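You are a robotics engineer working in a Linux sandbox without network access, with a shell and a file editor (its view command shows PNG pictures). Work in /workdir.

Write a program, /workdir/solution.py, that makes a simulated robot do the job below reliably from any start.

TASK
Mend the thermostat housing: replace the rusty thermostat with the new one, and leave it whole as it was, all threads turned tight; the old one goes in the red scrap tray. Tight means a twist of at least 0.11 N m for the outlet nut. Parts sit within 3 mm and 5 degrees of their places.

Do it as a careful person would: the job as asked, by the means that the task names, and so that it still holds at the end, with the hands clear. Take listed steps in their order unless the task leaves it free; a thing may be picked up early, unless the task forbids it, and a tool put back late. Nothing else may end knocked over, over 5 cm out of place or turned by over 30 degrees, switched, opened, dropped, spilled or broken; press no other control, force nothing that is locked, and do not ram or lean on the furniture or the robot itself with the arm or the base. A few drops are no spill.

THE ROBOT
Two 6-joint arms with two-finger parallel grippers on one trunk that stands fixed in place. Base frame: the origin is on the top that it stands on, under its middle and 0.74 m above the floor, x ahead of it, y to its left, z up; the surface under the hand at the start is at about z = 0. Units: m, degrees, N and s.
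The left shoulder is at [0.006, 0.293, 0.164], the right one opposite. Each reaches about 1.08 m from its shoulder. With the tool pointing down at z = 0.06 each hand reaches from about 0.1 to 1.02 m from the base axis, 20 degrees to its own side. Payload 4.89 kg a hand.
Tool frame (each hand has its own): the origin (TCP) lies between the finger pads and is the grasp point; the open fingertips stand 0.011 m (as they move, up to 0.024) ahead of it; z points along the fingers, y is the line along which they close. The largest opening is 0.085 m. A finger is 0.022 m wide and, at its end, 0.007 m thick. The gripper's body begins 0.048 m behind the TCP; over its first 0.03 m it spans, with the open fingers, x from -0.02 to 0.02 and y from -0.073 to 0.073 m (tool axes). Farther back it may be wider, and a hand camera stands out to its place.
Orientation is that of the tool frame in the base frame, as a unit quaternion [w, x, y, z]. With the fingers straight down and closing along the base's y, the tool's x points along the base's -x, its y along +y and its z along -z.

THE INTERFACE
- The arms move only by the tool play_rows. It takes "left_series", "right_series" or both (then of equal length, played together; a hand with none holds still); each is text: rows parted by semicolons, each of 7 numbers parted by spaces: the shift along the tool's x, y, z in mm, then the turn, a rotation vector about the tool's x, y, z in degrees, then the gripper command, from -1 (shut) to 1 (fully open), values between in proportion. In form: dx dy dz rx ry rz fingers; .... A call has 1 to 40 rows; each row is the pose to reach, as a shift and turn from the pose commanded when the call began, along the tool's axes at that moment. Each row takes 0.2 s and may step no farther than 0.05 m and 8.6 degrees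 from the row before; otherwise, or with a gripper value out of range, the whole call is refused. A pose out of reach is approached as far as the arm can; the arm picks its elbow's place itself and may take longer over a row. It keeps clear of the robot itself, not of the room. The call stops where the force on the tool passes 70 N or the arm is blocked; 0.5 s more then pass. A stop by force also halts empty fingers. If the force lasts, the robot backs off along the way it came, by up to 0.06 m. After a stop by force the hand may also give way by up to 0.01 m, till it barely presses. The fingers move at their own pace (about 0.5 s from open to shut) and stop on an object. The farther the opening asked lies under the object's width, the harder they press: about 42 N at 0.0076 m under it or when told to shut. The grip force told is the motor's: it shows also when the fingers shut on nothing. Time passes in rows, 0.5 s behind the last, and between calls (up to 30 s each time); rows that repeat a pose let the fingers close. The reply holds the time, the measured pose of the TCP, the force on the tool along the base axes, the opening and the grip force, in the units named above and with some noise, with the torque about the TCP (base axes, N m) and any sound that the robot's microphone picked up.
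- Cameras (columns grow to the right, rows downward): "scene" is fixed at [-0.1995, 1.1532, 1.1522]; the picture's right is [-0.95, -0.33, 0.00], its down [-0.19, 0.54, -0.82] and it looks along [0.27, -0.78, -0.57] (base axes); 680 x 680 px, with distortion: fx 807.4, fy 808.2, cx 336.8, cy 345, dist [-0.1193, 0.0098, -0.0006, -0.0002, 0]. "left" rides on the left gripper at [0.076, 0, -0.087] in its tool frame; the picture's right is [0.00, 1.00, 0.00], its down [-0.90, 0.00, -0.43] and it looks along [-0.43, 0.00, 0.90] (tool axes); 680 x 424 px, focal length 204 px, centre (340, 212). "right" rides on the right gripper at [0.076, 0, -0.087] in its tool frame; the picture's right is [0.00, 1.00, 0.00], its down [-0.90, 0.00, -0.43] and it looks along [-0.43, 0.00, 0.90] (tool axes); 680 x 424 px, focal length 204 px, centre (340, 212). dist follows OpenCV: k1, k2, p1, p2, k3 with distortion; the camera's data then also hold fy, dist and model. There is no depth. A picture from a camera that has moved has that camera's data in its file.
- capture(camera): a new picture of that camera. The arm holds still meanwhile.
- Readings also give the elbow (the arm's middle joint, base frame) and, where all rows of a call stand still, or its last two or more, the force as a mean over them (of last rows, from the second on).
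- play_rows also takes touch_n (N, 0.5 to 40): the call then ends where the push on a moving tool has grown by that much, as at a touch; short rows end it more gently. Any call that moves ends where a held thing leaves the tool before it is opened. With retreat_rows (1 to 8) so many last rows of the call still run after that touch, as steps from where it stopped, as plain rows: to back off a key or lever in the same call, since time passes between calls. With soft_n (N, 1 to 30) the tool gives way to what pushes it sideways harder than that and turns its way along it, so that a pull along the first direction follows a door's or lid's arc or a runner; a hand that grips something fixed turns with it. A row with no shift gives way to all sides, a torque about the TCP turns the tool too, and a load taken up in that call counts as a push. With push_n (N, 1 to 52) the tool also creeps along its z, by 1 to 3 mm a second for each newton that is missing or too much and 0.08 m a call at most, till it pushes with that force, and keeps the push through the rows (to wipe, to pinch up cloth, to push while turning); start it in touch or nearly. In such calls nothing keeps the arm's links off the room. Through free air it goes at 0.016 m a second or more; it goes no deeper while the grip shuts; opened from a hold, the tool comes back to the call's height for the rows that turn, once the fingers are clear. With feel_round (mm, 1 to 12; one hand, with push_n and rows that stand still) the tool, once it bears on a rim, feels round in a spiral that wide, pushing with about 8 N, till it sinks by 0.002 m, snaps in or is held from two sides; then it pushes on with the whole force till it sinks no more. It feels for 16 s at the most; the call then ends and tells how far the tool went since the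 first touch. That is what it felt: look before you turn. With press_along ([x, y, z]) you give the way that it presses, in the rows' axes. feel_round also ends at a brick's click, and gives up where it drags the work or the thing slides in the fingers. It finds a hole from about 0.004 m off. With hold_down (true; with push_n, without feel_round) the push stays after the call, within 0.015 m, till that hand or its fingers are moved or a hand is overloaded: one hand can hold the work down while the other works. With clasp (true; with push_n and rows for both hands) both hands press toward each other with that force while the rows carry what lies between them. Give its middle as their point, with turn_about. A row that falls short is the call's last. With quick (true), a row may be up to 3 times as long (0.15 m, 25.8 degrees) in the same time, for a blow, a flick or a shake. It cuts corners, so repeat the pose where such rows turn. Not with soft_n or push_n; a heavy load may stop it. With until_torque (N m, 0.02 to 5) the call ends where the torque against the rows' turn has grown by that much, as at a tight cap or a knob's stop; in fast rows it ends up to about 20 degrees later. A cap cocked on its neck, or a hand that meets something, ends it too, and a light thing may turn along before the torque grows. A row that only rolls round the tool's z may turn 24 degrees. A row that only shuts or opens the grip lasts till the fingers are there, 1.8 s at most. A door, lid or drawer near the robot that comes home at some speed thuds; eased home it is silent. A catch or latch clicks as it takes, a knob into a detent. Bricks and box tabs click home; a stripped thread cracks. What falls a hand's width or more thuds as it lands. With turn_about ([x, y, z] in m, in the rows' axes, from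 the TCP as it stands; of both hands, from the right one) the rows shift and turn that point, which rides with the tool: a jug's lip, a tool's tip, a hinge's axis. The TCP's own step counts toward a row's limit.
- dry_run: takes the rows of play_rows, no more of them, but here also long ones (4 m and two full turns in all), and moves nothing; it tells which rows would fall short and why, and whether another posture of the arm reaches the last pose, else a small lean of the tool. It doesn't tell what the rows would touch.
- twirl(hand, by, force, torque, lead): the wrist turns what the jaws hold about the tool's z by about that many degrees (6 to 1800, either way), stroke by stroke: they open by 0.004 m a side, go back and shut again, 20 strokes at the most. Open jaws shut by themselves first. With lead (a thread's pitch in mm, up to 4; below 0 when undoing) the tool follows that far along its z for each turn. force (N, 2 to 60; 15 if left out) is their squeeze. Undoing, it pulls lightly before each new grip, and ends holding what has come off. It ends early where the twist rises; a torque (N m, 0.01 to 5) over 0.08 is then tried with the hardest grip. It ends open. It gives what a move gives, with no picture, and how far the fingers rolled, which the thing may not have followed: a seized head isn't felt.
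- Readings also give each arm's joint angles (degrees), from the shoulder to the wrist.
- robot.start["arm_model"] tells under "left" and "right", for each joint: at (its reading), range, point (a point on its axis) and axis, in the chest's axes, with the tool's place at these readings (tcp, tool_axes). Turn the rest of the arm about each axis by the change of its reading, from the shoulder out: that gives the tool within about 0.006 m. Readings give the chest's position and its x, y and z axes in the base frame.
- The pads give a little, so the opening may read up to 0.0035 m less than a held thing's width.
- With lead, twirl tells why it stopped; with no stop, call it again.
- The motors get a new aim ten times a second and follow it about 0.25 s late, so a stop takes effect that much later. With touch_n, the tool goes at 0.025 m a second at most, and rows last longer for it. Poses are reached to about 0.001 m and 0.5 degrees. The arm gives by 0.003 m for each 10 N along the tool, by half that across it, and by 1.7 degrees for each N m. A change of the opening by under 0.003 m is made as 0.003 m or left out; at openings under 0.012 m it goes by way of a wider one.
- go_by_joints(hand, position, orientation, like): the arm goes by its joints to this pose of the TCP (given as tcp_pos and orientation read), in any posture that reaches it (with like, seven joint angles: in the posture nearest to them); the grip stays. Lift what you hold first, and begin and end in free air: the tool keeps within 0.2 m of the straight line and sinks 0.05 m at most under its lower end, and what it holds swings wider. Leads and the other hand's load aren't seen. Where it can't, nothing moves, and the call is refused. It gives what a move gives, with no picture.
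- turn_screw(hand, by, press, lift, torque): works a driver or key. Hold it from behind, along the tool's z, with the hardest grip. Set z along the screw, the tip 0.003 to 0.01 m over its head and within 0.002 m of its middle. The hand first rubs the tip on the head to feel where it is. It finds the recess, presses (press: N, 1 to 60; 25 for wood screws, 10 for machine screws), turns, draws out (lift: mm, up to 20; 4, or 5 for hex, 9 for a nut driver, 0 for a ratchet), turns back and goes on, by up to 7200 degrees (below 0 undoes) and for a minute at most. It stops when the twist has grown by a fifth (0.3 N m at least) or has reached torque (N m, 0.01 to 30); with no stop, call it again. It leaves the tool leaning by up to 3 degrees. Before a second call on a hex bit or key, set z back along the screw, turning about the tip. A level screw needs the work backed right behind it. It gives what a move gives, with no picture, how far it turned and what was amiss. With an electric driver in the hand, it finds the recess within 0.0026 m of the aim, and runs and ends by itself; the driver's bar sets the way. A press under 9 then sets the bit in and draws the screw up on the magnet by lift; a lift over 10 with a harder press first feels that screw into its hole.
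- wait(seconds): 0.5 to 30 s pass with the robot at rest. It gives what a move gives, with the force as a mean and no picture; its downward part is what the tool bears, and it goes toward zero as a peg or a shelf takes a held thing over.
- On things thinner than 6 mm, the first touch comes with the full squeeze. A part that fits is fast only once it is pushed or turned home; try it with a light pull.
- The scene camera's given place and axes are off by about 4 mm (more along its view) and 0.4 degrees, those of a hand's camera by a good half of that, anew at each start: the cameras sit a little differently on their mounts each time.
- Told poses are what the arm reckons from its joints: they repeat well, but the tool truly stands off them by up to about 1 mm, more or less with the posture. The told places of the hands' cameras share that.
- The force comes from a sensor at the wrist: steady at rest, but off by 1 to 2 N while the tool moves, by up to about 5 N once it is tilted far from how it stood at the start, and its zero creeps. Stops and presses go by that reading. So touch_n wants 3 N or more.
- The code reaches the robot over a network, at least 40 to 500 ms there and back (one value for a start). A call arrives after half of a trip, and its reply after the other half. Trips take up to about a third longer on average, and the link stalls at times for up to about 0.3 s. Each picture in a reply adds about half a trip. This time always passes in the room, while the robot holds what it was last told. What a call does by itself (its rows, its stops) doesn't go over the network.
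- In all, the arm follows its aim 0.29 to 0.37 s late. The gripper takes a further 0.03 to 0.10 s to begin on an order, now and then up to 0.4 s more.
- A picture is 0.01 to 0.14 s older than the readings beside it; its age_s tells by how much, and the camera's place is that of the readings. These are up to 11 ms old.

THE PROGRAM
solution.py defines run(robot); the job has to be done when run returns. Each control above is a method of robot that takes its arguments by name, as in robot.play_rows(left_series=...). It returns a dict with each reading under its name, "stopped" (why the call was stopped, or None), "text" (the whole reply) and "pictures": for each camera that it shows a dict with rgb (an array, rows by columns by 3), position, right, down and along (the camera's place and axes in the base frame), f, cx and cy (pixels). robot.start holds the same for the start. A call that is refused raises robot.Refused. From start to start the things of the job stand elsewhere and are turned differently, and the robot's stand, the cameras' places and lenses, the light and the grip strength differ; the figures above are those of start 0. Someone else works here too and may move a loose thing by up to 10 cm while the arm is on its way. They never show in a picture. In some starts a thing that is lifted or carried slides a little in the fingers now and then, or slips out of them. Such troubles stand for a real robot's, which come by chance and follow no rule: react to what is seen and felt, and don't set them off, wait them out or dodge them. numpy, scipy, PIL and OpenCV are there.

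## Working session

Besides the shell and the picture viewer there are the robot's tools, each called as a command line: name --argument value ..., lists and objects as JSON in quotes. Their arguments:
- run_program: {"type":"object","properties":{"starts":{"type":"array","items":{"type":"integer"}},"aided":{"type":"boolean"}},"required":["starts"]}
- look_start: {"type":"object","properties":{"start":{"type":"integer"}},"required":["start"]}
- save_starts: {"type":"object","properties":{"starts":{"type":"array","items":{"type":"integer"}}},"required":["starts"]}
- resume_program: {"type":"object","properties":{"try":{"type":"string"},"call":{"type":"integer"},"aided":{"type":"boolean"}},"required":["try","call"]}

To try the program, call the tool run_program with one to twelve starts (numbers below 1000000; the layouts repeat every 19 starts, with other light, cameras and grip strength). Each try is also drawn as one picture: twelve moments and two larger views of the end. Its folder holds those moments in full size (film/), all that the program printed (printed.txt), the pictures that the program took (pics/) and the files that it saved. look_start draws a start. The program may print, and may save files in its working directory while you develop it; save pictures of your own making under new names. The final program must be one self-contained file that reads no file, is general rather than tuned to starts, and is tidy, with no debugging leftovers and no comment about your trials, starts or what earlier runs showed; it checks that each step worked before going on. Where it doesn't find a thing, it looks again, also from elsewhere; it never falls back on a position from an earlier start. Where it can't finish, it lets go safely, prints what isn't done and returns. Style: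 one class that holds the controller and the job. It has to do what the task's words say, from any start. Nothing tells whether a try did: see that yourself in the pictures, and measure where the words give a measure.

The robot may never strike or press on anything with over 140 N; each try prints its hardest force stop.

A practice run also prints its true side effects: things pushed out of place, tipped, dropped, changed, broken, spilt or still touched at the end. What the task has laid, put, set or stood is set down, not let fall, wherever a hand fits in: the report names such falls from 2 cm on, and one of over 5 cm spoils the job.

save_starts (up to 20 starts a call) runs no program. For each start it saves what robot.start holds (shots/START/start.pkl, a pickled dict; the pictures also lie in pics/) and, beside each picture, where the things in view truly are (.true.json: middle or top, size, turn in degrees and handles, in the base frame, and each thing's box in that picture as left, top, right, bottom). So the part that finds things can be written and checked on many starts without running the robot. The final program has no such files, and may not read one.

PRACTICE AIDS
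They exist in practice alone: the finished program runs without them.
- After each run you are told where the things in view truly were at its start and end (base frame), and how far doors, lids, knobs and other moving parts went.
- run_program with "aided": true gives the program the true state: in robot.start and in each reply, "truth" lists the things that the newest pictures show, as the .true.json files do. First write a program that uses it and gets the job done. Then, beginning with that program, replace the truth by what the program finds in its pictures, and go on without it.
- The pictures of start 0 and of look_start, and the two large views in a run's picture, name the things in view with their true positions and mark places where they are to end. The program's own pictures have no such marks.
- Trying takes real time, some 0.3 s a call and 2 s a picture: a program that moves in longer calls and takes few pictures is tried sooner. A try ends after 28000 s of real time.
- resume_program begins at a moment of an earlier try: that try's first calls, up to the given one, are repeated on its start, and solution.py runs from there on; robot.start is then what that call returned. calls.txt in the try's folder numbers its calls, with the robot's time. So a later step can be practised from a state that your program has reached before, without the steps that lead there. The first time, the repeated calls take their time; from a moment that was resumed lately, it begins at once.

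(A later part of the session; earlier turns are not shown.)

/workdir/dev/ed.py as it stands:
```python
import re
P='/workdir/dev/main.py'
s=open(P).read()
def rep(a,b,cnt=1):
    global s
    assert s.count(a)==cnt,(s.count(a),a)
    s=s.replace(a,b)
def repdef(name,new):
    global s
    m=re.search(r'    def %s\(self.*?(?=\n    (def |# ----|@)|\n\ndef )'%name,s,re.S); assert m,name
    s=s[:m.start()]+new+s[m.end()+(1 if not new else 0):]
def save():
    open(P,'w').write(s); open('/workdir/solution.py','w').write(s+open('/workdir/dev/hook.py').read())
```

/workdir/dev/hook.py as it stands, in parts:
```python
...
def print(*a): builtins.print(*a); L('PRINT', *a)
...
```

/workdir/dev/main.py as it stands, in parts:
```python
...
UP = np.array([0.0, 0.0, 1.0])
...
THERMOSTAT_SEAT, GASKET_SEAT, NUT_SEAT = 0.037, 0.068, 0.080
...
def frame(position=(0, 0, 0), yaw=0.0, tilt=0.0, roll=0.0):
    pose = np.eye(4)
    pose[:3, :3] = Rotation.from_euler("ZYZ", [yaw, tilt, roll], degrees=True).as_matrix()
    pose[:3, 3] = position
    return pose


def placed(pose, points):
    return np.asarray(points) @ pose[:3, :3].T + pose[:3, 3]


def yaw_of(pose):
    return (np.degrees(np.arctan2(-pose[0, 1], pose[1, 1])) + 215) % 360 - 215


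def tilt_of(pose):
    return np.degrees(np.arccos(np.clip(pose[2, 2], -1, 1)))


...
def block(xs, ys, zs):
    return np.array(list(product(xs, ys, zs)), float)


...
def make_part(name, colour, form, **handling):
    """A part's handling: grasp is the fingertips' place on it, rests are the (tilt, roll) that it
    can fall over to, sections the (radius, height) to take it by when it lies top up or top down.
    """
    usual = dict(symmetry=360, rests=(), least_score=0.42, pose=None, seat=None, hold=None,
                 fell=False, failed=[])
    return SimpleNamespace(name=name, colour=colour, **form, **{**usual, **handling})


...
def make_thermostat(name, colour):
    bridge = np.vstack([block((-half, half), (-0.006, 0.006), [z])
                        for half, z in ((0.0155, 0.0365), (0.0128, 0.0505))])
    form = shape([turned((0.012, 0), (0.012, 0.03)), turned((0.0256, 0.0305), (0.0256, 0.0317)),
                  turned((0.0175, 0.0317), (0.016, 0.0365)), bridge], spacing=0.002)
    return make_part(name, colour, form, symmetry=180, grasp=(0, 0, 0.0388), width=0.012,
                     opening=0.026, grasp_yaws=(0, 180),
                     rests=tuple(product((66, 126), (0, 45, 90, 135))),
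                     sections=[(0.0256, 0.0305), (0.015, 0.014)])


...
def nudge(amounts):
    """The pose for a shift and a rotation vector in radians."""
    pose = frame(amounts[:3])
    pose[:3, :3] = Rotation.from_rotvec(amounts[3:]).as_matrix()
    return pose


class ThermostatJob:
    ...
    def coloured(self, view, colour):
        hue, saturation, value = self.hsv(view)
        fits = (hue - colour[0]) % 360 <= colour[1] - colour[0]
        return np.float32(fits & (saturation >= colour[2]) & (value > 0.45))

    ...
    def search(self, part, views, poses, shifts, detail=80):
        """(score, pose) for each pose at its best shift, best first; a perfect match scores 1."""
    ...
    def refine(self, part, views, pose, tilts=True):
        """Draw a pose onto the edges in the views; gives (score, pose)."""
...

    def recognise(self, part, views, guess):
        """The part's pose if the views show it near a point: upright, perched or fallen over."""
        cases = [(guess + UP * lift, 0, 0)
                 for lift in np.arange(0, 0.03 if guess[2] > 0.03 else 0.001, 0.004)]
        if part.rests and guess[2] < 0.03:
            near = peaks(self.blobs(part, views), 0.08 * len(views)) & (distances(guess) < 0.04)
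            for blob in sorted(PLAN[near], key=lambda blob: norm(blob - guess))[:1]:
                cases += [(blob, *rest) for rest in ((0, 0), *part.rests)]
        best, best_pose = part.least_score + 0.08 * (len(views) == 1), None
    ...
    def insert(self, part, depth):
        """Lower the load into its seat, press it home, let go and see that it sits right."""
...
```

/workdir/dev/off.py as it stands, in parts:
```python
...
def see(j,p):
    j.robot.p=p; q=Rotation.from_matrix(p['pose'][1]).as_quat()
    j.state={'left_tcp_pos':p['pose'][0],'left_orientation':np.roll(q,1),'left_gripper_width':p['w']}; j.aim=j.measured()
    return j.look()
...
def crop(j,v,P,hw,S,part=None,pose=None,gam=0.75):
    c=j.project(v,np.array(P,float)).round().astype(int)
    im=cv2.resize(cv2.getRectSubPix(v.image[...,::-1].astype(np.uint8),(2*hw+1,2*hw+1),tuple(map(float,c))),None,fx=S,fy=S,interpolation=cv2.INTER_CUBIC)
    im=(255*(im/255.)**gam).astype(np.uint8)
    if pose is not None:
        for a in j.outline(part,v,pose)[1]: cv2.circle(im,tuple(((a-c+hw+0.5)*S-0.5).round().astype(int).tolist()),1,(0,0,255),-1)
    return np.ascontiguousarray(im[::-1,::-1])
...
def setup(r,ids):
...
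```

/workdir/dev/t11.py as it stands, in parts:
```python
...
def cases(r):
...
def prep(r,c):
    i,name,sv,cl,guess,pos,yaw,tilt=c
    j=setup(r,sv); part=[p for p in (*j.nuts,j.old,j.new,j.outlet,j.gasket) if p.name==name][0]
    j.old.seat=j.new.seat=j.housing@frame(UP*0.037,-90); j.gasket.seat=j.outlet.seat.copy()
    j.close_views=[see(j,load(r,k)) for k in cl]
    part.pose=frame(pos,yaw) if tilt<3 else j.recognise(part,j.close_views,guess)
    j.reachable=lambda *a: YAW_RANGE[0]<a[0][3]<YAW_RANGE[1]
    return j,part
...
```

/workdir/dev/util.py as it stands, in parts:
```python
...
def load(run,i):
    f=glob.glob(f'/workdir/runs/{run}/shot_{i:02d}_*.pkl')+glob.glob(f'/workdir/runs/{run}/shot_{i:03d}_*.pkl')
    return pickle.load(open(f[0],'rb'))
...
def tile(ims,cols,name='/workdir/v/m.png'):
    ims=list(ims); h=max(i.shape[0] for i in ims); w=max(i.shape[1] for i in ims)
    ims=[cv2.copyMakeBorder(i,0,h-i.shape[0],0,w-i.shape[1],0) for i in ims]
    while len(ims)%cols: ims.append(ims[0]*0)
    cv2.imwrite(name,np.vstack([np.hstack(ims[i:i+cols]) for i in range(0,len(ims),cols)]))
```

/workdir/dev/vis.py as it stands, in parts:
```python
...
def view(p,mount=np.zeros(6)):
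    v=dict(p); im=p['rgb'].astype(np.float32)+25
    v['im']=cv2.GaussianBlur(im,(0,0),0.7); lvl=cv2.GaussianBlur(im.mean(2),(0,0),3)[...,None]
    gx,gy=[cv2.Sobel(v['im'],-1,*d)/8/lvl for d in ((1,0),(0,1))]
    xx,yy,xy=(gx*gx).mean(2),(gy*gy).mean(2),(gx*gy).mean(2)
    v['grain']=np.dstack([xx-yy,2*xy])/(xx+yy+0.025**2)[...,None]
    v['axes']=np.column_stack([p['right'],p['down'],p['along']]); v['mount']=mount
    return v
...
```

View /workdir/runs/024_start52/film.png

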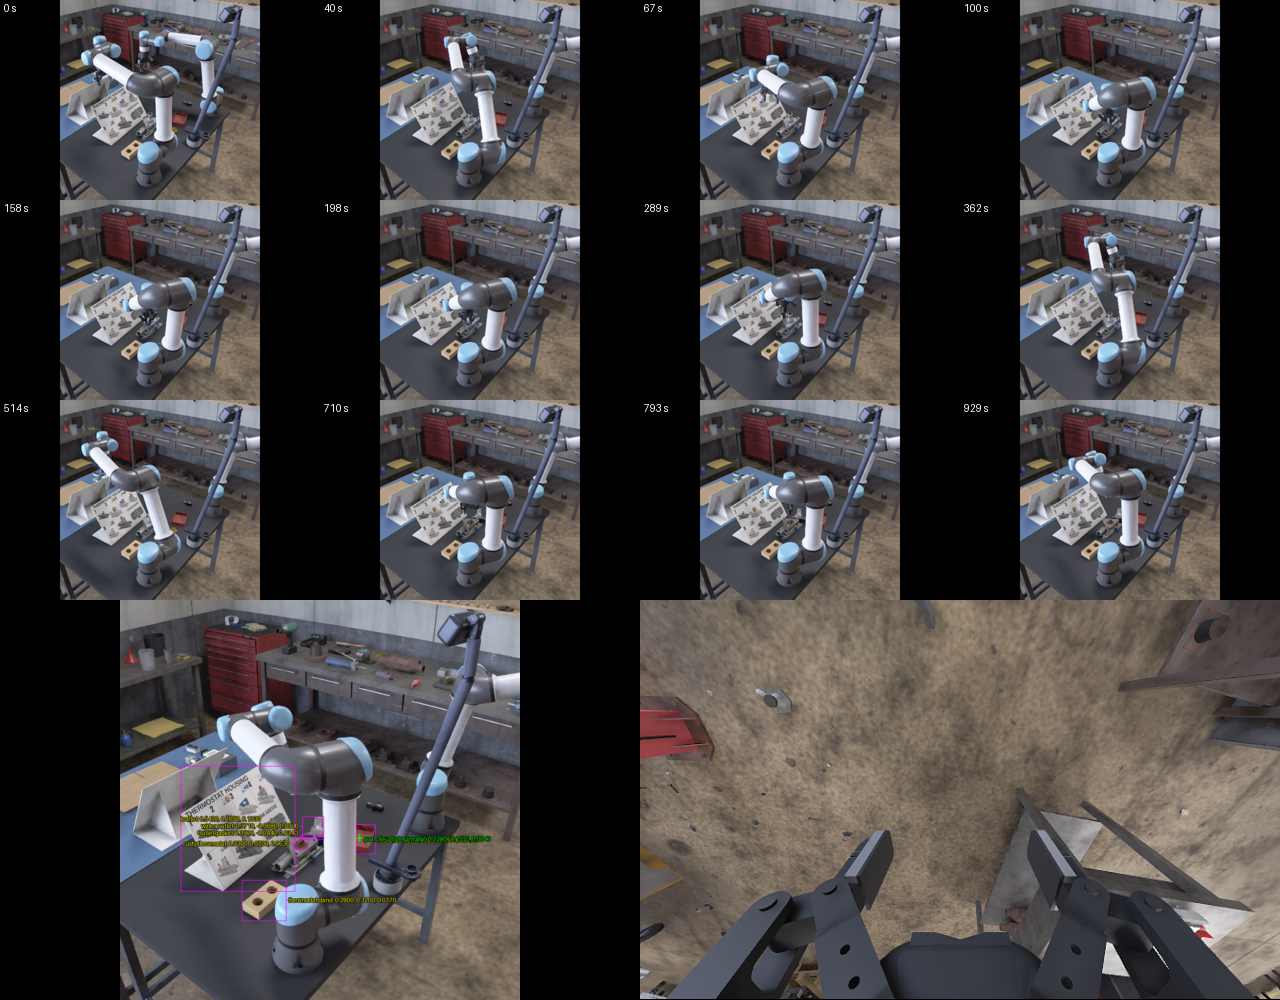

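```bash
cd /workdir/dev; cat util.py | head -40; cat > a.py <<'EOF'
from off import *
r='024_start52'
j=setup(r,[24,25,26,27])
ims=[]
for i in (28,29,30,35,36,37):
    v=see(j,load(r,i)); ims.append(crop(j,v,[0.365,-0.06,0.04],110,2))
tile(ims,3)
EOF
python a.py; for r in ../runs/0*; do grep -H "shot.*water outlet" $r/log.txt | awk '$NF>6{print}' | sed -E 's/ +/ /g' | awk '{k=$6$7$8$9$10; if(k!=p) print; p=k}'; done | head -40
```

```text
import glob,pickle,cv2,numpy as np
np.set_printoptions(suppress=True, precision=4, linewidth=200)
def load(run,i):
    f=glob.glob(f'/workdir/runs/{run}/shot_{i:02d}_*.pkl')+glob.glob(f'/workdir/runs/{run}/shot_{i:03d}_*.pkl')
    return pickle.load(open(f[0],'rb'))
def loadall(run,tag='*'):
    return [pickle.load(open(f,'rb')) for f in sorted(glob.glob(f'/workdir/runs/{run}/shot_*_{tag}.pkl'),key=lambda f:int(f.split('shot_')[1].split('_')[0]))]
def proj(p,P):
    d=P-p['position']; z=d@p['along']
    return np.stack([p['cx']+p['f']*(d@p['right'])/z,p['cy']+p['f']*(d@p['down'])/z],-1)
def plane(p,o,a,b,half,res=0.0002,grid=0.01):
    n=int(half/res); g=np.arange(-n,n+1)*res
    P=np.array(o)+g[None,:,None]*np.array(a,float)+g[:,None,None]*np.array(b,float)
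    uv=proj(p,P).astype(np.float32)-0.5
    im=cv2.remap(np.ascontiguousarray(p['rgb'][:,:,::-1]),uv[...,0],uv[...,1],cv2.INTER_CUBIC)
    if grid:
        ov=im.copy()
        for k in range(-int(half/grid),int(half/grid)+1):
            c=(0,0,255) if k==0 else (0,255,0); q=int(round(n+k*grid/res))
            cv2.line(ov,(q,0),(q,2*n),c,1); cv2.line(ov,(0,q),(2*n,q),c,1)
        im=cv2.addWeighted(im,0.7,ov,0.3,0)
    return im
def tile(ims,cols,name='/workdir/v/m.png'):
    ims=list(ims); h=max(i.shape[0] for i in ims); w=max(i.shape[1] for i in ims)
    ims=[cv2.copyMakeBorder(i,0,h-i.shape[0],0,w-i.shape[1],0) for i in ims]
    while len(ims)%cols: ims.append(ims[0]*0)
    cv2.imwrite(name,np.vstack([np.hstack(ims[i:i+cols]) for i in range(0,len(ims),cols)]))
../runs/017_start19/log.txt: shot 28 water outlet [0.438, -0.189, 0.301] -48.0 25
../runs/017_start19/log.txt: shot 29 water outlet [0.588, 0.072, 0.3] -48.0 26
../runs/017_start19/log.txt: shot 30 water outlet [0.437, 0.33, 0.3] -48.0 25
../runs/017_start19/log.txt: shot 31 water outlet [0.438, 0.331, 0.3] -48.0 25
../runs/017_start19/log.txt: shot 32 water outlet [0.588, 0.071, 0.3] -48.0 25
../runs/017_start19/log.txt: shot 33 water outlet [0.438, -0.189, 0.301] -48.0 25
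../runs/017_start19/log.txt: shot 35 water outlet [0.588, 0.071, 0.301] -48.0 25
../runs/017_start19/log.txt: shot 36 water outlet [0.438, 0.331, 0.3] -48.0 25
../runs/017_start19/log.txt: shot 37 water outlet [0.438, 0.331, 0.301] -48.0 25
../runs/017_start19/log.txt: shot 38 water outlet [0.589, 0.071, 0.3] -48.0 25
../runs/017_start19/log.txt: shot 39 water outlet [0.438, -0.189, 0.3] -48.0 25
../runs/017_start19/log.txt: shot 40 water outlet [0.438, -0.189, 0.301] -48.0 25
../runs/017_start19/log.txt: shot 41 water outlet [0.588, 0.072, 0.301] -48.0 25
../runs/017_start19/log.txt: shot 42 water outlet [0.438, 0.332, 0.3] -48.0 25
../runs/017_start19/log.txt: shot 43 water outlet [0.35, -0.02, 0.251] -48.0 25
../runs/019_start31/log.txt: shot 152 water outlet [0.45, 0.331, 0.322] -48.0 26
../runs/019_start31/log.txt: shot 154 water outlet [0.59, 0.073, 0.331] -44.0 24
../runs/019_start31/log.txt: shot 155 water outlet [0.451, -0.188, 0.321] -44.0 24
../runs/019_start31/log.txt: shot 156 water outlet [0.26, -0.067, 0.271] -44.0 24
../runs/020_start19/log.txt: shot 45 water outlet [0.359, -0.019, 0.271] -48.0 25
../runs/020_start34/log.txt: shot 46 water outlet [0.31, 0.031, 0.271] -48.0 25
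../runs/024_start52/log.txt: shot 28 water outlet [0.371, -0.068, 0.052] -105.0 42grep: ../runs/016_start22/log.txt: No such file or directory
```

View /workdir/v/m.png

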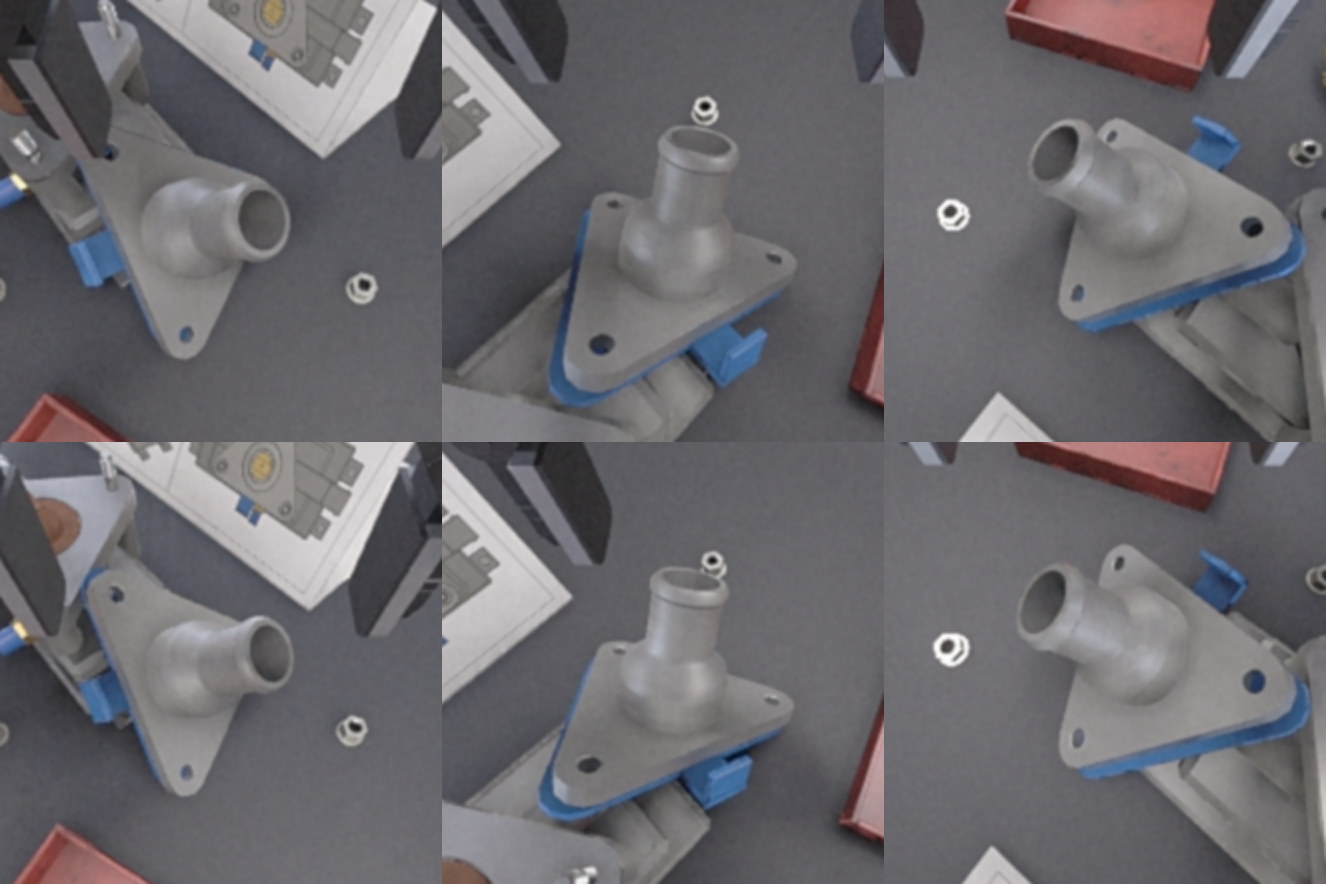

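```bash
cd /workdir/dev; cp main.py main_v4.py; cat > b.py <<'EOF'
from off import *
def hunt(self, part, views, guess, verbose=True):
    middle = frame(UP * part.height / 2)
    poses = [frame([*guess[:2], part.height/2+0.04], way, tilt, yaw - way) @ inv(middle)
             for tilt in range(0, 61, 20) for way in np.linspace(0, 360, 1 + tilt // 4, False)
             for yaw in range(0, part.symmetry, 20)]
    step, span = 0.009, np.arange(-5,6)
    for blur, keep in ((5, 24), (2.5, 8), (1.2, 3)):
        t=time.time()
        blurred = [SimpleNamespace(**{**vars(view), "grain": cv2.GaussianBlur(view.grain, (0, 0), blur)}) for view in views]
        found = self.search(part, blurred, poses, step*block(span, span, span), detail=50)[:keep]
        if verbose: print(len(poses),round(time.time()-t,1),[(round(float(s),3),round(tilt_of(p)),round(yaw_of(p)),p[:3,3].round(3).tolist()) for s,p in found[:4]])
        step, span = step/2, np.arange(-2,3)
        poses = [pose @ middle @ nudge(np.r_[0,0,0,0.03*blur*turn]) @ inv(middle) for _, pose in found for turn in block(*[(-1,0,1)]*3)]
    return sorted([self.refine(part, views, pose) for _, pose in found], key=lambda r:-r[0])
if __name__=='__main__':
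    r='024_start52'
    j=setup(r,[24,25,26,27]); ims=[]
    for ids,g in (((28,29,30),[0.3614,-0.0904,0]),((35,36,37),[0.328,-0.092,0]),((44,45,46),[0.33,0.07,0.068])):
        V=[see(j,load(r,i)) for i in ids]
        res=hunt(j,j.outlet,V,np.array(g))
        print([(round(float(s),3),round(tilt_of(p)),round(yaw_of(p)),p[:3,3].round(3).tolist()) for s,p in res])
        ims+=[crop(j,v,res[0][1][:3,3]+UP*0.03,90,2,j.outlet,res[0][1]) for v in V]
    tile(ims,3)
EOF
timeout 550 python b.py
```

```text
612 6.7 [(0.184, 40, -6, [0.342, -0.04, 0.022]), (0.164, 40, -136, [0.351, -0.04, 0.013]), (0.162, 40, 103, [0.342, -0.04, 0.031]), (0.161, 60, -18, [0.337, -0.039, 0.024])]
648 1.6 [(0.373, 40, -16, [0.346, -0.045, 0.027]), (0.361, 40, -19, [0.346, -0.045, 0.027]), (0.322, 46, -19, [0.341, -0.044, 0.025]), (0.321, 52, -21, [0.342, -0.036, 0.028])]
216 0.5 [(0.525, 40, -14, [0.344, -0.045, 0.027]), (0.506, 46, -17, [0.342, -0.042, 0.027]), (0.504, 40, -16, [0.344, -0.045, 0.027])]
[(0.687, 43, -15, [0.343, -0.043, 0.027]), (0.687, 43, -15, [0.343, -0.043, 0.027]), (0.687, 43, -15, [0.343, -0.043, 0.027])]
612 6.7 [(0.198, 40, -6, [0.344, -0.042, 0.022]), (0.18, 40, -28, [0.344, -0.042, 0.022]), (0.18, 40, 103, [0.344, -0.042, 0.022]), (0.178, 20, -19, [0.353, -0.044, 0.015])]
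648 1.6 [(0.384, 40, -16, [0.344, -0.042, 0.027]), (0.361, 40, -19, [0.344, -0.042, 0.027]), (0.329, 46, -19, [0.339, -0.041, 0.025]), (0.324, 44, -126, [0.353, -0.038, 0.024])]
216 0.5 [(0.523, 43, -15, [0.342, -0.044, 0.028]), (0.514, 40, -16, [0.344, -0.044, 0.027]), (0.501, 40, -14, [0.344, -0.044, 0.027])]
[(0.685, 43, -15, [0.343, -0.043, 0.027]), (0.685, 43, -15, [0.343, -0.043, 0.027]), (0.684, 43, -15, [0.343, -0.043, 0.027])]
612 6.3 [(0.244, 0, 0, [0.33, 0.07, 0.022]), (0.228, 0, -120, [0.33, 0.07, 0.013]), (0.216, 20, 2, [0.323, 0.058, 0.024]), (0.21, 20, 118, [0.332, 0.058, 0.042])]
648 1.6 [(0.343, 9, -1, [0.331, 0.064, 0.027]), (0.34, 14, 2, [0.327, 0.069, 0.041]), (0.333, 0, 0, [0.33, 0.07, 0.017]), (0.332, 9, 0, [0.33, 0.064, 0.031])]
216 0.5 [(0.458, 16, 1, [0.326, 0.069, 0.046]), (0.456, 12, 1, [0.327, 0.069, 0.045]), (0.45, 10, 0, [0.332, 0.071, 0.05])]
[(0.551, 9, 0, [0.331, 0.071, 0.052]), (0.518, 10, 0, [0.328, 0.069, 0.05]), (0.485, 15, 0, [0.326, 0.069, 0.047])]
```

View /workdir/v/m.png

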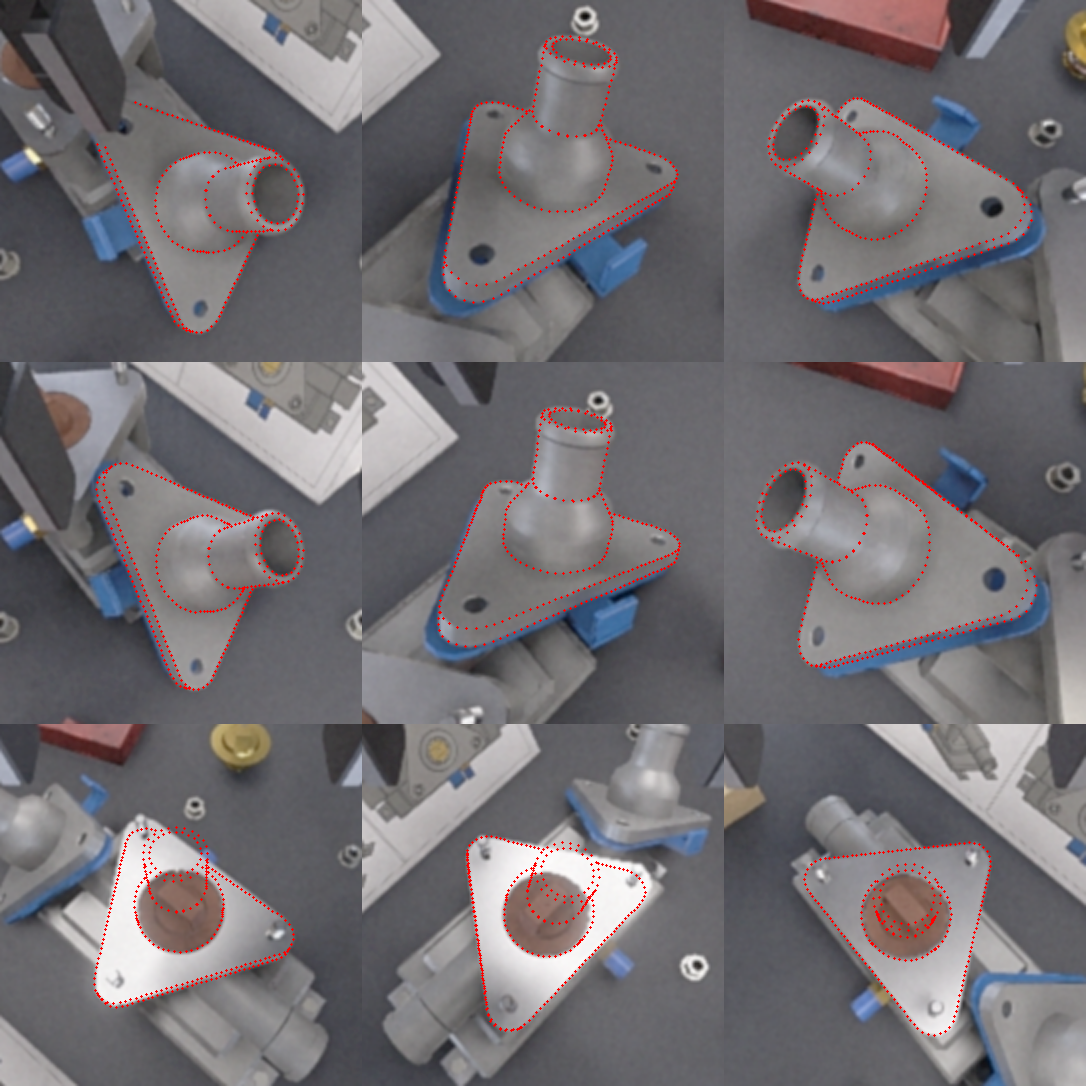

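```bash
cd /workdir; python - <<'EOF'
import glob,re,collections,numpy as np
S=collections.defaultdict(list)
for f in glob.glob('runs/02*/log.txt'):
    ref=[]
    for l in open(f):
        m=re.search(r'refine (.*?) \(view.*= \((.*?),(<.*>)\)',l)
        if m: ref.append((float(m[2]),m[3]))
        m=re.search(r'recognise (.*?) \((view.*?)\).*= (<.* t(.*)>)',l)
        if m:
            s=[a for a,b in ref if b==m[3]]
            if s: S[m[1].split()[-1] if 'nut' in m[1] else m[1], 'lying' if float(m[4])>30 else 'up'].append(s[0])
        if 'recognise' in l: ref=[]
for k,v in sorted(S.items()): print(k,len(v),np.percentile(v,[0,10,50,100]).round(2))
EOF
for r in runs/0*; do grep -H "shot.*thermostat \[" $r/log.txt 2>/dev/null | awk '$NF>6{print}' | sed -E 's/ +/ /g' | awk '{k=$6$7$8$9$10; if(k!=p && $8+0<0.15) print; p=k}'; done | head -40;  for r in runs/0*; do grep -H "shot.*outlet nut \[" $r/log.txt 2>/dev/null | sed -E 's/ +/ /g' | awk '{k=$6$7$8$9$10; z=$8+0; if(k!=p && z>0.0095 && z<0.15 && (z<0.084||z>0.088)) print; p=k}'; done | head
```

```text
('gasket', 'up') 13 [0.71 0.71 0.75 0.85]
('new thermostat', 'lying') 17 [0.34 0.37 0.44 0.53]
('new thermostat', 'up') 57 [0.59 0.64 0.67 0.74]
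('nut', 'lying') 30 [0.3  0.31 0.36 0.78]
('nut', 'up') 92 [0.44 0.6  0.67 0.74]
('outlet', 'up') 59 [0.58 0.77 0.82 0.89]
('rusty thermostat', 'up') 50 [0.52 0.56 0.6  0.63]
('scrap tray', 'up') 50 [0.88 0.9  0.92 0.95]
runs/015_start29/log.txt: shot 39 new thermostat [0.21, 0.224, 0.024] 167.0 123
runs/017_start30/log.txt: shot 67 new thermostat [0.167, 0.229, 0.022] 33.0 63
runs/017_start31/log.txt: shot 87 new thermostat [0.374, 0.291, 0.022] -110.0 63
runs/017_start31/log.txt: shot 93 new thermostat [0.379, 0.293, 0.024] 57.0 122
runs/017_start31/log.txt: shot 99 new thermostat [0.379, 0.292, 0.024] 57.0 122
runs/017_start31/log.txt: shot 105 new thermostat [0.379, 0.292, 0.024] 56.0 122
runs/017_start31/log.txt: shot 111 new thermostat [0.378, 0.292, 0.024] 57.0 122
runs/017_start31/log.txt: shot 117 new thermostat [0.378, 0.292, 0.024] 58.0 122
runs/017_start33/log.txt: shot 72 new thermostat [0.16, 0.028, 0.022] 5.0 63
runs/017_start34/log.txt: shot 71 new thermostat [0.362, 0.261, 0.022] -120.0 63
runs/017_start34/log.txt: shot 77 new thermostat [0.364, 0.267, 0.024] 90.0 122
runs/017_start34/log.txt: shot 95 new thermostat [0.364, 0.267, 0.024] 89.0 122
runs/019_start31/log.txt: shot 81 new thermostat [0.372, 0.195, 0.021] -150.0 64
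runs/019_start31/log.txt: shot 95 new thermostat [0.361, 0.242, 0.024] 60.0 123
runs/019_start31/log.txt: shot 102 new thermostat [0.366, 0.292, 0.022] 31.0 63
runs/020_start22/log.txt: shot 78 new thermostat [0.159, -0.126, 0.021] -61.0 64
runs/020_start22/log.txt: shot 91 new thermostat [0.396, 0.461, 0.024] 88.0 123
runs/020_start22/log.txt: shot 94 new thermostat [0.402, 0.322, 0.022] 59.0 63
runs/020_start24/log.txt: shot 78 new thermostat [0.161, -0.027, 0.021] -31.0 64
runs/020_start29/log.txt: shot 104 new thermostat [0.425, 0.259, 0.021] -118.0 64
runs/020_start29/log.txt: shot 111 new thermostat [0.44, 0.337, 0.024] 60.0 123
runs/020_start29/log.txt: shot 122 new thermostat [0.145, -0.263, 0.022] 129.0 63
runs/020_start29/log.txt: shot 143 new thermostat [0.238, -0.283, 0.022] 122.0 134
runs/020_start29/log.txt: shot 157 new thermostat [0.152, -0.262, 0.021] -120.0 64
runs/020_start33/log.txt: shot 103 new thermostat [0.393, -0.268, 0.021] -119.0 64
runs/020_start33/log.txt: shot 110 new thermostat [0.52, -0.222, 0.024] 58.0 123
runs/020_start33/log.txt: shot 117 new thermostat [0.595, -0.144, 0.022] 75.0 63
runs/020_start33/log.txt: shot 130 new thermostat [0.521, -0.205, 0.022] 82.0 63
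runs/020_start33/log.txt: shot 151 new thermostat [0.346, -0.249, 0.022] 76.0 63
runs/020_start36/log.txt: shot 78 new thermostat [0.442, 0.323, 0.021] -120.0 64
runs/020_start36/log.txt: shot 95 new thermostat [0.381, 0.545, 0.024] 89.0 123
runs/020_start36/log.txt: shot 97 new thermostat [0.444, 0.388, 0.022] 29.0 63
runs/017_start31/log.txt: shot 43 outlet nut [0.286, -0.08, 0.093] -60.0 0
runs/017_start33/log.txt: shot 16 outlet nut [0.386, 0.07, 0.093] -61.0 0
runs/019_start31/log.txt: shot 20 outlet nut [0.286, -0.08, 0.093] -60.0 0
runs/020_start24/log.txt: shot 27 outlet nut [0.386, 0.07, 0.093] -61.0 0
runs/020_start24/log.txt: shot 38 outlet nut [0.306, 0.017, 0.093] -56.0 0
runs/020_start33/log.txt: shot 20 outlet nut [0.386, 0.07, 0.093] -60.0 0
runs/020_start33/log.txt: shot 33 outlet nut [0.386, 0.07, 0.093] -60.0 0
runs/020_start33/log.txt: shot 39 outlet nut [0.386, 0.07, 0.093] -60.0 0
```

```bash
cd /workdir/dev; cat > e.py <<'EOF'
import sys; sys.path.insert(0,'/workdir/dev')
from ed import *
rep('''    def recognise(self, part, views, guess):''','''    def hunt(self, part, views, guess):
        """(score, pose) for a part that lies on other things near a point, from coarse to fine."""
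        poses = [frame((0, 0, 0), way, tilt, yaw - way) @ frame(-UP * part.waist)
                 for tilt in range(0, 141, 20)
                 for way in np.linspace(0, 360, 1 + int(16 * np.sin(np.radians(tilt))), False)
                 for yaw in range(0, part.symmetry, 20 if part.symmetry == 360 else 45)]
        step = 0.004 + 0.08 * part.radius
        span = np.arange(-0.065, 0.066, step)
        shifts = block(guess[0] + span, guess[1] + span, 0.065 + span[span < 0.045])
        shifts = shifts[(norm(shifts[:, :2] - self.housing[:2, 3], axis=1) > 0.035)
                        | (shifts[:, 2] > GASKET_SEAT - step / 2)]
        grains = [view.grain * cv2.dilate(self.coloured(view, part.colour), np.ones((7, 7)))[..., None]
                  if part.colour else view.grain for view in views]
        steps, waist = block(*[(-1, 0, 1)] * 3), frame(UP * part.waist)
        for scale, kept in ((1, 30), (0.5, 10), (0.25, 4)):
            blurred = [SimpleNamespace(**{**vars(view), "grain": cv2.GaussianBlur(
                grain, (0, 0), 500 * step * scale)}) for view, grain in zip(views, grains)]
            found = self.search(part, blurred, poses, shifts, detail=int(35 / scale))[:kept]
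            poses = [pose @ waist @ nudge(np.r_[0, 0, 0, 0.15 * scale * turn]) @ inv(waist)
                     for _, pose in found for turn in steps]
            shifts = block(*[range(-2, 3)] * 3) * step * scale / 2
        return sorted((self.refine(part, views, pose) for _, pose in found), key=lambda r: -r[0])

    def recognise(self, part, views, guess):''')
rep('''usual = dict(symmetry=360, rests=(), least_score=0.42, pose=None, seat=None, hold=None,
                 fell=False, failed=[])''','''usual = dict(symmetry=360, waist=0.0, rests=(), least_score=0.42, pose=None, seat=None,
                 hold=None, fell=False, failed=[])''')
rep('''opening=0.026, grasp_yaws=(0, 180),''','''opening=0.026, grasp_yaws=(0, 180), waist=0.031,''')
save()
EOF
python e.py; cat > a.py <<'EOF'
from t11 import *
def axis(p): return np.degrees(np.arctan2(p[1,2],p[0,2]))
def show(res): return [(round(float(s),2),round(tilt_of(p)),round(axis(p)),p[:3,3].round(3).tolist()) for s,p in res]
r='024_start52'; j=setup(r,[24,25,26,27])
for ids,g in (((28,29,30),[0.3614,-0.0904,0]),((44,45,46),[0.33,0.07,0.068])):
    t=time.time(); V=[see(j,load(r,i)) for i in ids]; print(show(j.hunt(j.outlet,V,np.array(g))),time.time()-t)
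print(show(j.hunt(j.old,V,np.array(g))),time.time()-t)
for r in ('020_start22','020_start29','020_start33','020_start36'):
    seen=set()
    for c in cases(r):
        key=(c[1],*(c[5]*100).round())
        if key in seen or 'nut' in c[1] or (c[7]<10 and c[1]!='gasket'): continue
        seen.add(key); j,part=prep(r,c); t=time.time()
        print(r,c[1],part.pose is not None and show([j.refine(part,j.close_views,part.pose)]),'|',show(j.hunt(part,j.close_views,c[4])[:2]),round(time.time()-t),flush=True)
EOF
timeout 570 python a.py
```

```text
[(0.69, 43, -63, [0.343, -0.043, 0.027]), (0.69, 43, -63, [0.343, -0.043, 0.027]), (0.69, 43, -63, [0.343, -0.043, 0.027]), (0.69, 43, -63, [0.343, -0.043, 0.027])] 15.44028902053833
[(0.29, 112, -169, [0.375, 0.028, 0.042]), (0.28, 113, -168, [0.374, 0.027, 0.04]), (0.27, 114, -173, [0.374, 0.027, 0.04]), (0.26, 111, -168, [0.376, 0.039, 0.037])] 16.973902940750122
[(0.55, 4, -97, [0.331, 0.074, 0.036]), (0.55, 5, -93, [0.33, 0.075, 0.036]), (0.55, 5, -93, [0.33, 0.075, 0.036]), (0.54, 5, -93, [0.331, 0.075, 0.036])] 30.209728717803955
020_start22 new thermostat [(0.39, 64, -63, [0.149, -0.105, 0.009])] | [(0.31, 119, 120, [0.174, -0.152, 0.039]), (0.29, 119, 121, [0.175, -0.152, 0.038])] 16
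020_start22 new thermostat [(0.5, 127, -92, [0.397, 0.483, 0.041])] | [(-0.0, 38, -128, [0.348, 0.407, -0.034]), (-0.0, 38, -130, [0.348, 0.406, -0.034])] 4
020_start22 new thermostat [(0.55, 59, 59, [0.391, 0.304, 0.008])] | [(0.01, 32, -154, [0.357, 0.277, -0.034]), (0.01, 31, -162, [0.357, 0.275, -0.036])] 4
020_start29 gasket [(0.71, 0, 51, [0.33, 0.07, 0.068])] | [(0.71, 0, 60, [0.33, 0.07, 0.068]), (0.71, 0, 60, [0.33, 0.07, 0.068])] 13
020_start29 new thermostat [(0.44, 63, -119, [0.437, 0.28, 0.009])] | [(0.05, 35, -99, [0.37, 0.233, -0.032]), (0.03, 33, -126, [0.391, 0.22, -0.035])] 4
020_start29 new thermostat [(0.5, 126, -120, [0.452, 0.357, 0.04])] | [(0.0, 38, -124, [0.391, 0.288, -0.033]), (0.0, 35, -122, [0.389, 0.287, -0.034])] 4
020_start29 new thermostat [(0.5, 62, 154, [0.166, -0.274, 0.009])] | [(0.38, 124, -29, [0.119, -0.249, 0.042]), (0.37, 123, -29, [0.119, -0.249, 0.041])] 14
020_start29 new thermostat [(0.46, 134, 35, [0.222, -0.294, 0.043])] | [(0.53, 139, 32, [0.223, -0.292, 0.044]), (0.53, 138, 31, [0.223, -0.292, 0.043])] 14
020_start29 new thermostat [(0.44, 63, 150, [0.173, -0.273, 0.009])] | [(0.28, 157, 86, [0.144, -0.267, 0.051]), (0.27, 158, 87, [0.144, -0.267, 0.05])] 14
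020_start33 new thermostat [(0.44, 63, -119, [0.404, -0.248, 0.009])] | [(0.21, 120, 60, [0.372, -0.299, 0.03]), (0.2, 120, 58, [0.373, -0.299, 0.029])] 9
020_start33 new thermostat [(0.51, 127, -121, [0.531, -0.204, 0.041])] | [(0.52, 127, -121, [0.531, -0.204, 0.041]), (0.51, 127, -121, [0.531, -0.204, 0.041])] 9
020_start33 new thermostat [(0.41, 61, 56, [0.582, -0.164, 0.008])] | [(0.01, 37, -134, [0.555, -0.184, -0.035]), (0.01, 37, -129, [0.556, -0.18, -0.031])] 3
020_start33 new thermostat [(0.48, 61, 52, [0.506, -0.224, 0.008])] | [(0.36, 120, -127, [0.538, -0.18, 0.039]), (0.35, 120, -127, [0.539, -0.18, 0.039])] 10
020_start33 new thermostat [(0.41, 62, -13, [0.323, -0.244, 0.009])] | [(0.4, 54, -14, [0.327, -0.245, 0.005]), (0.38, 53, -16, [0.328, -0.245, 0.005])] 9
020_start33 gasket [(0.81, 2, -63, [0.406, -0.1, 0.001])] | [(0.81, 2, -64, [0.406, -0.1, 0.001]), (0.81, 2, -65, [0.406, -0.1, 0.001])] 6
020_start36 new thermostat [(0.43, 62, -120, [0.453, 0.343, 0.009])] | [(0.03, 36, -93, [0.39, 0.299, -0.025]), (0.03, 36, -94, [0.39, 0.3, -0.025])] 4
020_start36 new thermostat [(0.43, 126, -90, [0.381, 0.568, 0.039])] | [(0.0, 15, 118, [0.31, 0.451, -0.039]), (0.0, 18, 129, [0.312, 0.45, -0.038])] 3
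020_start36 new thermostat [(0.45, 61, 68, [0.435, 0.367, 0.008])] | [(0.01, 38, -129, [0.397, 0.348, -0.034]), (0.01, 36, -122, [0.395, 0.347, -0.035])] 4
020_start36 gasket [(0.82, 0, -38, [0.311, -0.231, -0.001])] | [(0.3, 84, -108, [0.315, -0.187, -0.005]), (0.3, 84, -108, [0.311, -0.185, -0.005])] 14
```

```bash
cd /workdir/dev; cat > e.py <<'EOF'
import sys; sys.path.insert(0,'/workdir/dev')
from ed import *
rep('''        poses = [frame((0, 0, 0), way, tilt, yaw - way) @ frame(-UP * part.waist)''','''        middle = np.r_[guess[:2], 0.065]
        poses = [frame(middle, way, tilt, yaw - way) @ frame(-UP * part.waist)''')
rep('''        shifts = block(guess[0] + span, guess[1] + span, 0.065 + span[span < 0.045])
        shifts = shifts[(norm(shifts[:, :2] - self.housing[:2, 3], axis=1) > 0.035)
                        | (shifts[:, 2] > GASKET_SEAT - step / 2)]
''','''        shifts = block(span, span, span[span < 0.045])
        x, y, z = placed(inv(self.housing), middle + shifts).T
        shifts = shifts[(np.hypot(x, y) > 0.035) | (z > GASKET_SEAT - step / 2)]
''')
save()
EOF
python e.py; timeout 570 python a.py
```

```text
[(0.73, 137, 116, [0.348, -0.052, 0.038]), (0.73, 137, 116, [0.348, -0.052, 0.038]), (0.73, 137, 116, [0.348, -0.052, 0.038]), (0.73, 137, 116, [0.348, -0.052, 0.038])] 23.871355056762695
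[(0.7, 165, -59, [0.33, 0.07, 0.062]), (0.66, 158, -84, [0.331, 0.07, 0.056]), (0.63, 161, -66, [0.331, 0.069, 0.056]), (0.61, 154, -77, [0.331, 0.069, 0.054])] 21.256799697875977
[(0.55, 5, -87, [0.33, 0.075, 0.036]), (0.55, 5, -95, [0.331, 0.075, 0.036]), (0.55, 5, -93, [0.33, 0.075, 0.036]), (0.54, 5, -94, [0.331, 0.075, 0.036])] 39.38221979141235
020_start22 new thermostat [(0.39, 64, -63, [0.149, -0.105, 0.009])] | [(0.39, 64, -62, [0.149, -0.105, 0.009]), (0.38, 63, -63, [0.15, -0.105, 0.009])] 20
020_start22 new thermostat [(0.5, 127, -92, [0.397, 0.483, 0.041])] | [(0.5, 127, -92, [0.397, 0.483, 0.041]), (0.5, 127, -92, [0.397, 0.483, 0.041])] 19
020_start22 new thermostat [(0.55, 59, 59, [0.391, 0.304, 0.008])] | [(0.55, 58, 59, [0.392, 0.304, 0.008]), (0.55, 59, 59, [0.391, 0.304, 0.008])] 19
020_start29 gasket [(0.71, 0, 51, [0.33, 0.07, 0.068])] | [(0.71, 0, 60, [0.33, 0.07, 0.068]), (0.71, 0, 60, [0.33, 0.07, 0.068])] 20
020_start29 new thermostat [(0.44, 63, -119, [0.437, 0.28, 0.009])] | [(0.44, 63, -119, [0.437, 0.28, 0.009]), (0.44, 63, -119, [0.437, 0.28, 0.009])] 19
020_start29 new thermostat [(0.5, 126, -120, [0.452, 0.357, 0.04])] | [(0.51, 126, -119, [0.451, 0.357, 0.04]), (0.51, 127, -119, [0.451, 0.357, 0.041])] 20
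020_start29 new thermostat [(0.5, 62, 154, [0.166, -0.274, 0.009])] | [(0.5, 62, 154, [0.166, -0.273, 0.009]), (0.5, 63, 154, [0.166, -0.274, 0.009])] 19
020_start29 new thermostat [(0.46, 134, 35, [0.222, -0.294, 0.043])] | [(0.53, 138, 32, [0.223, -0.292, 0.043]), (0.53, 138, 32, [0.223, -0.292, 0.043])] 19
020_start29 new thermostat [(0.44, 63, 150, [0.173, -0.273, 0.009])] | [(0.44, 58, 151, [0.17, -0.271, 0.007]), (0.44, 59, 150, [0.171, -0.272, 0.007])] 19
020_start33 new thermostat [(0.44, 63, -119, [0.404, -0.248, 0.009])] | [(0.46, 60, -119, [0.403, -0.249, 0.007]), (0.45, 60, -120, [0.404, -0.249, 0.008])] 19
020_start33 new thermostat [(0.51, 127, -121, [0.531, -0.204, 0.041])] | [(0.52, 127, -121, [0.531, -0.204, 0.041]), (0.51, 127, -121, [0.531, -0.204, 0.041])] 19
020_start33 new thermostat [(0.41, 61, 56, [0.582, -0.164, 0.008])] | [(0.42, 62, 56, [0.582, -0.164, 0.009]), (0.41, 59, 56, [0.582, -0.164, 0.007])] 13
020_start33 new thermostat [(0.48, 61, 52, [0.506, -0.224, 0.008])] | [(0.48, 61, 52, [0.506, -0.223, 0.008]), (0.42, 61, 52, [0.506, -0.223, 0.008])] 19
020_start33 new thermostat [(0.41, 62, -13, [0.323, -0.244, 0.009])] | [(0.41, 59, -14, [0.325, -0.245, 0.008]), (0.4, 57, -14, [0.326, -0.245, 0.007])] 19
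020_start33 gasket [(0.81, 2, -63, [0.406, -0.1, 0.001])] | [(0.81, 2, -64, [0.406, -0.1, 0.001]), (0.81, 2, -65, [0.406, -0.1, 0.001])] 22
020_start36 new thermostat [(0.43, 62, -120, [0.453, 0.343, 0.009])] | [(0.44, 61, -120, [0.453, 0.343, 0.007]), (0.44, 61, -120, [0.453, 0.342, 0.007])] 17
020_start36 new thermostat [(0.43, 126, -90, [0.381, 0.568, 0.039])] | [(0.47, 126, -90, [0.381, 0.567, 0.041]), (0.46, 126, -90, [0.381, 0.567, 0.04])] 11
020_start36 new thermostat [(0.45, 61, 68, [0.435, 0.367, 0.008])] | [(0.58, 60, 69, [0.436, 0.367, 0.008]), (0.58, 60, 69, [0.436, 0.367, 0.008])] 17
020_start36 gasket [(0.82, 0, -38, [0.311, -0.231, -0.001])] | [(0.82, 0, -37, [0.311, -0.231, -0.001]), (0.82, 0, -44, [0.311, -0.231, -0.001])] 22
```

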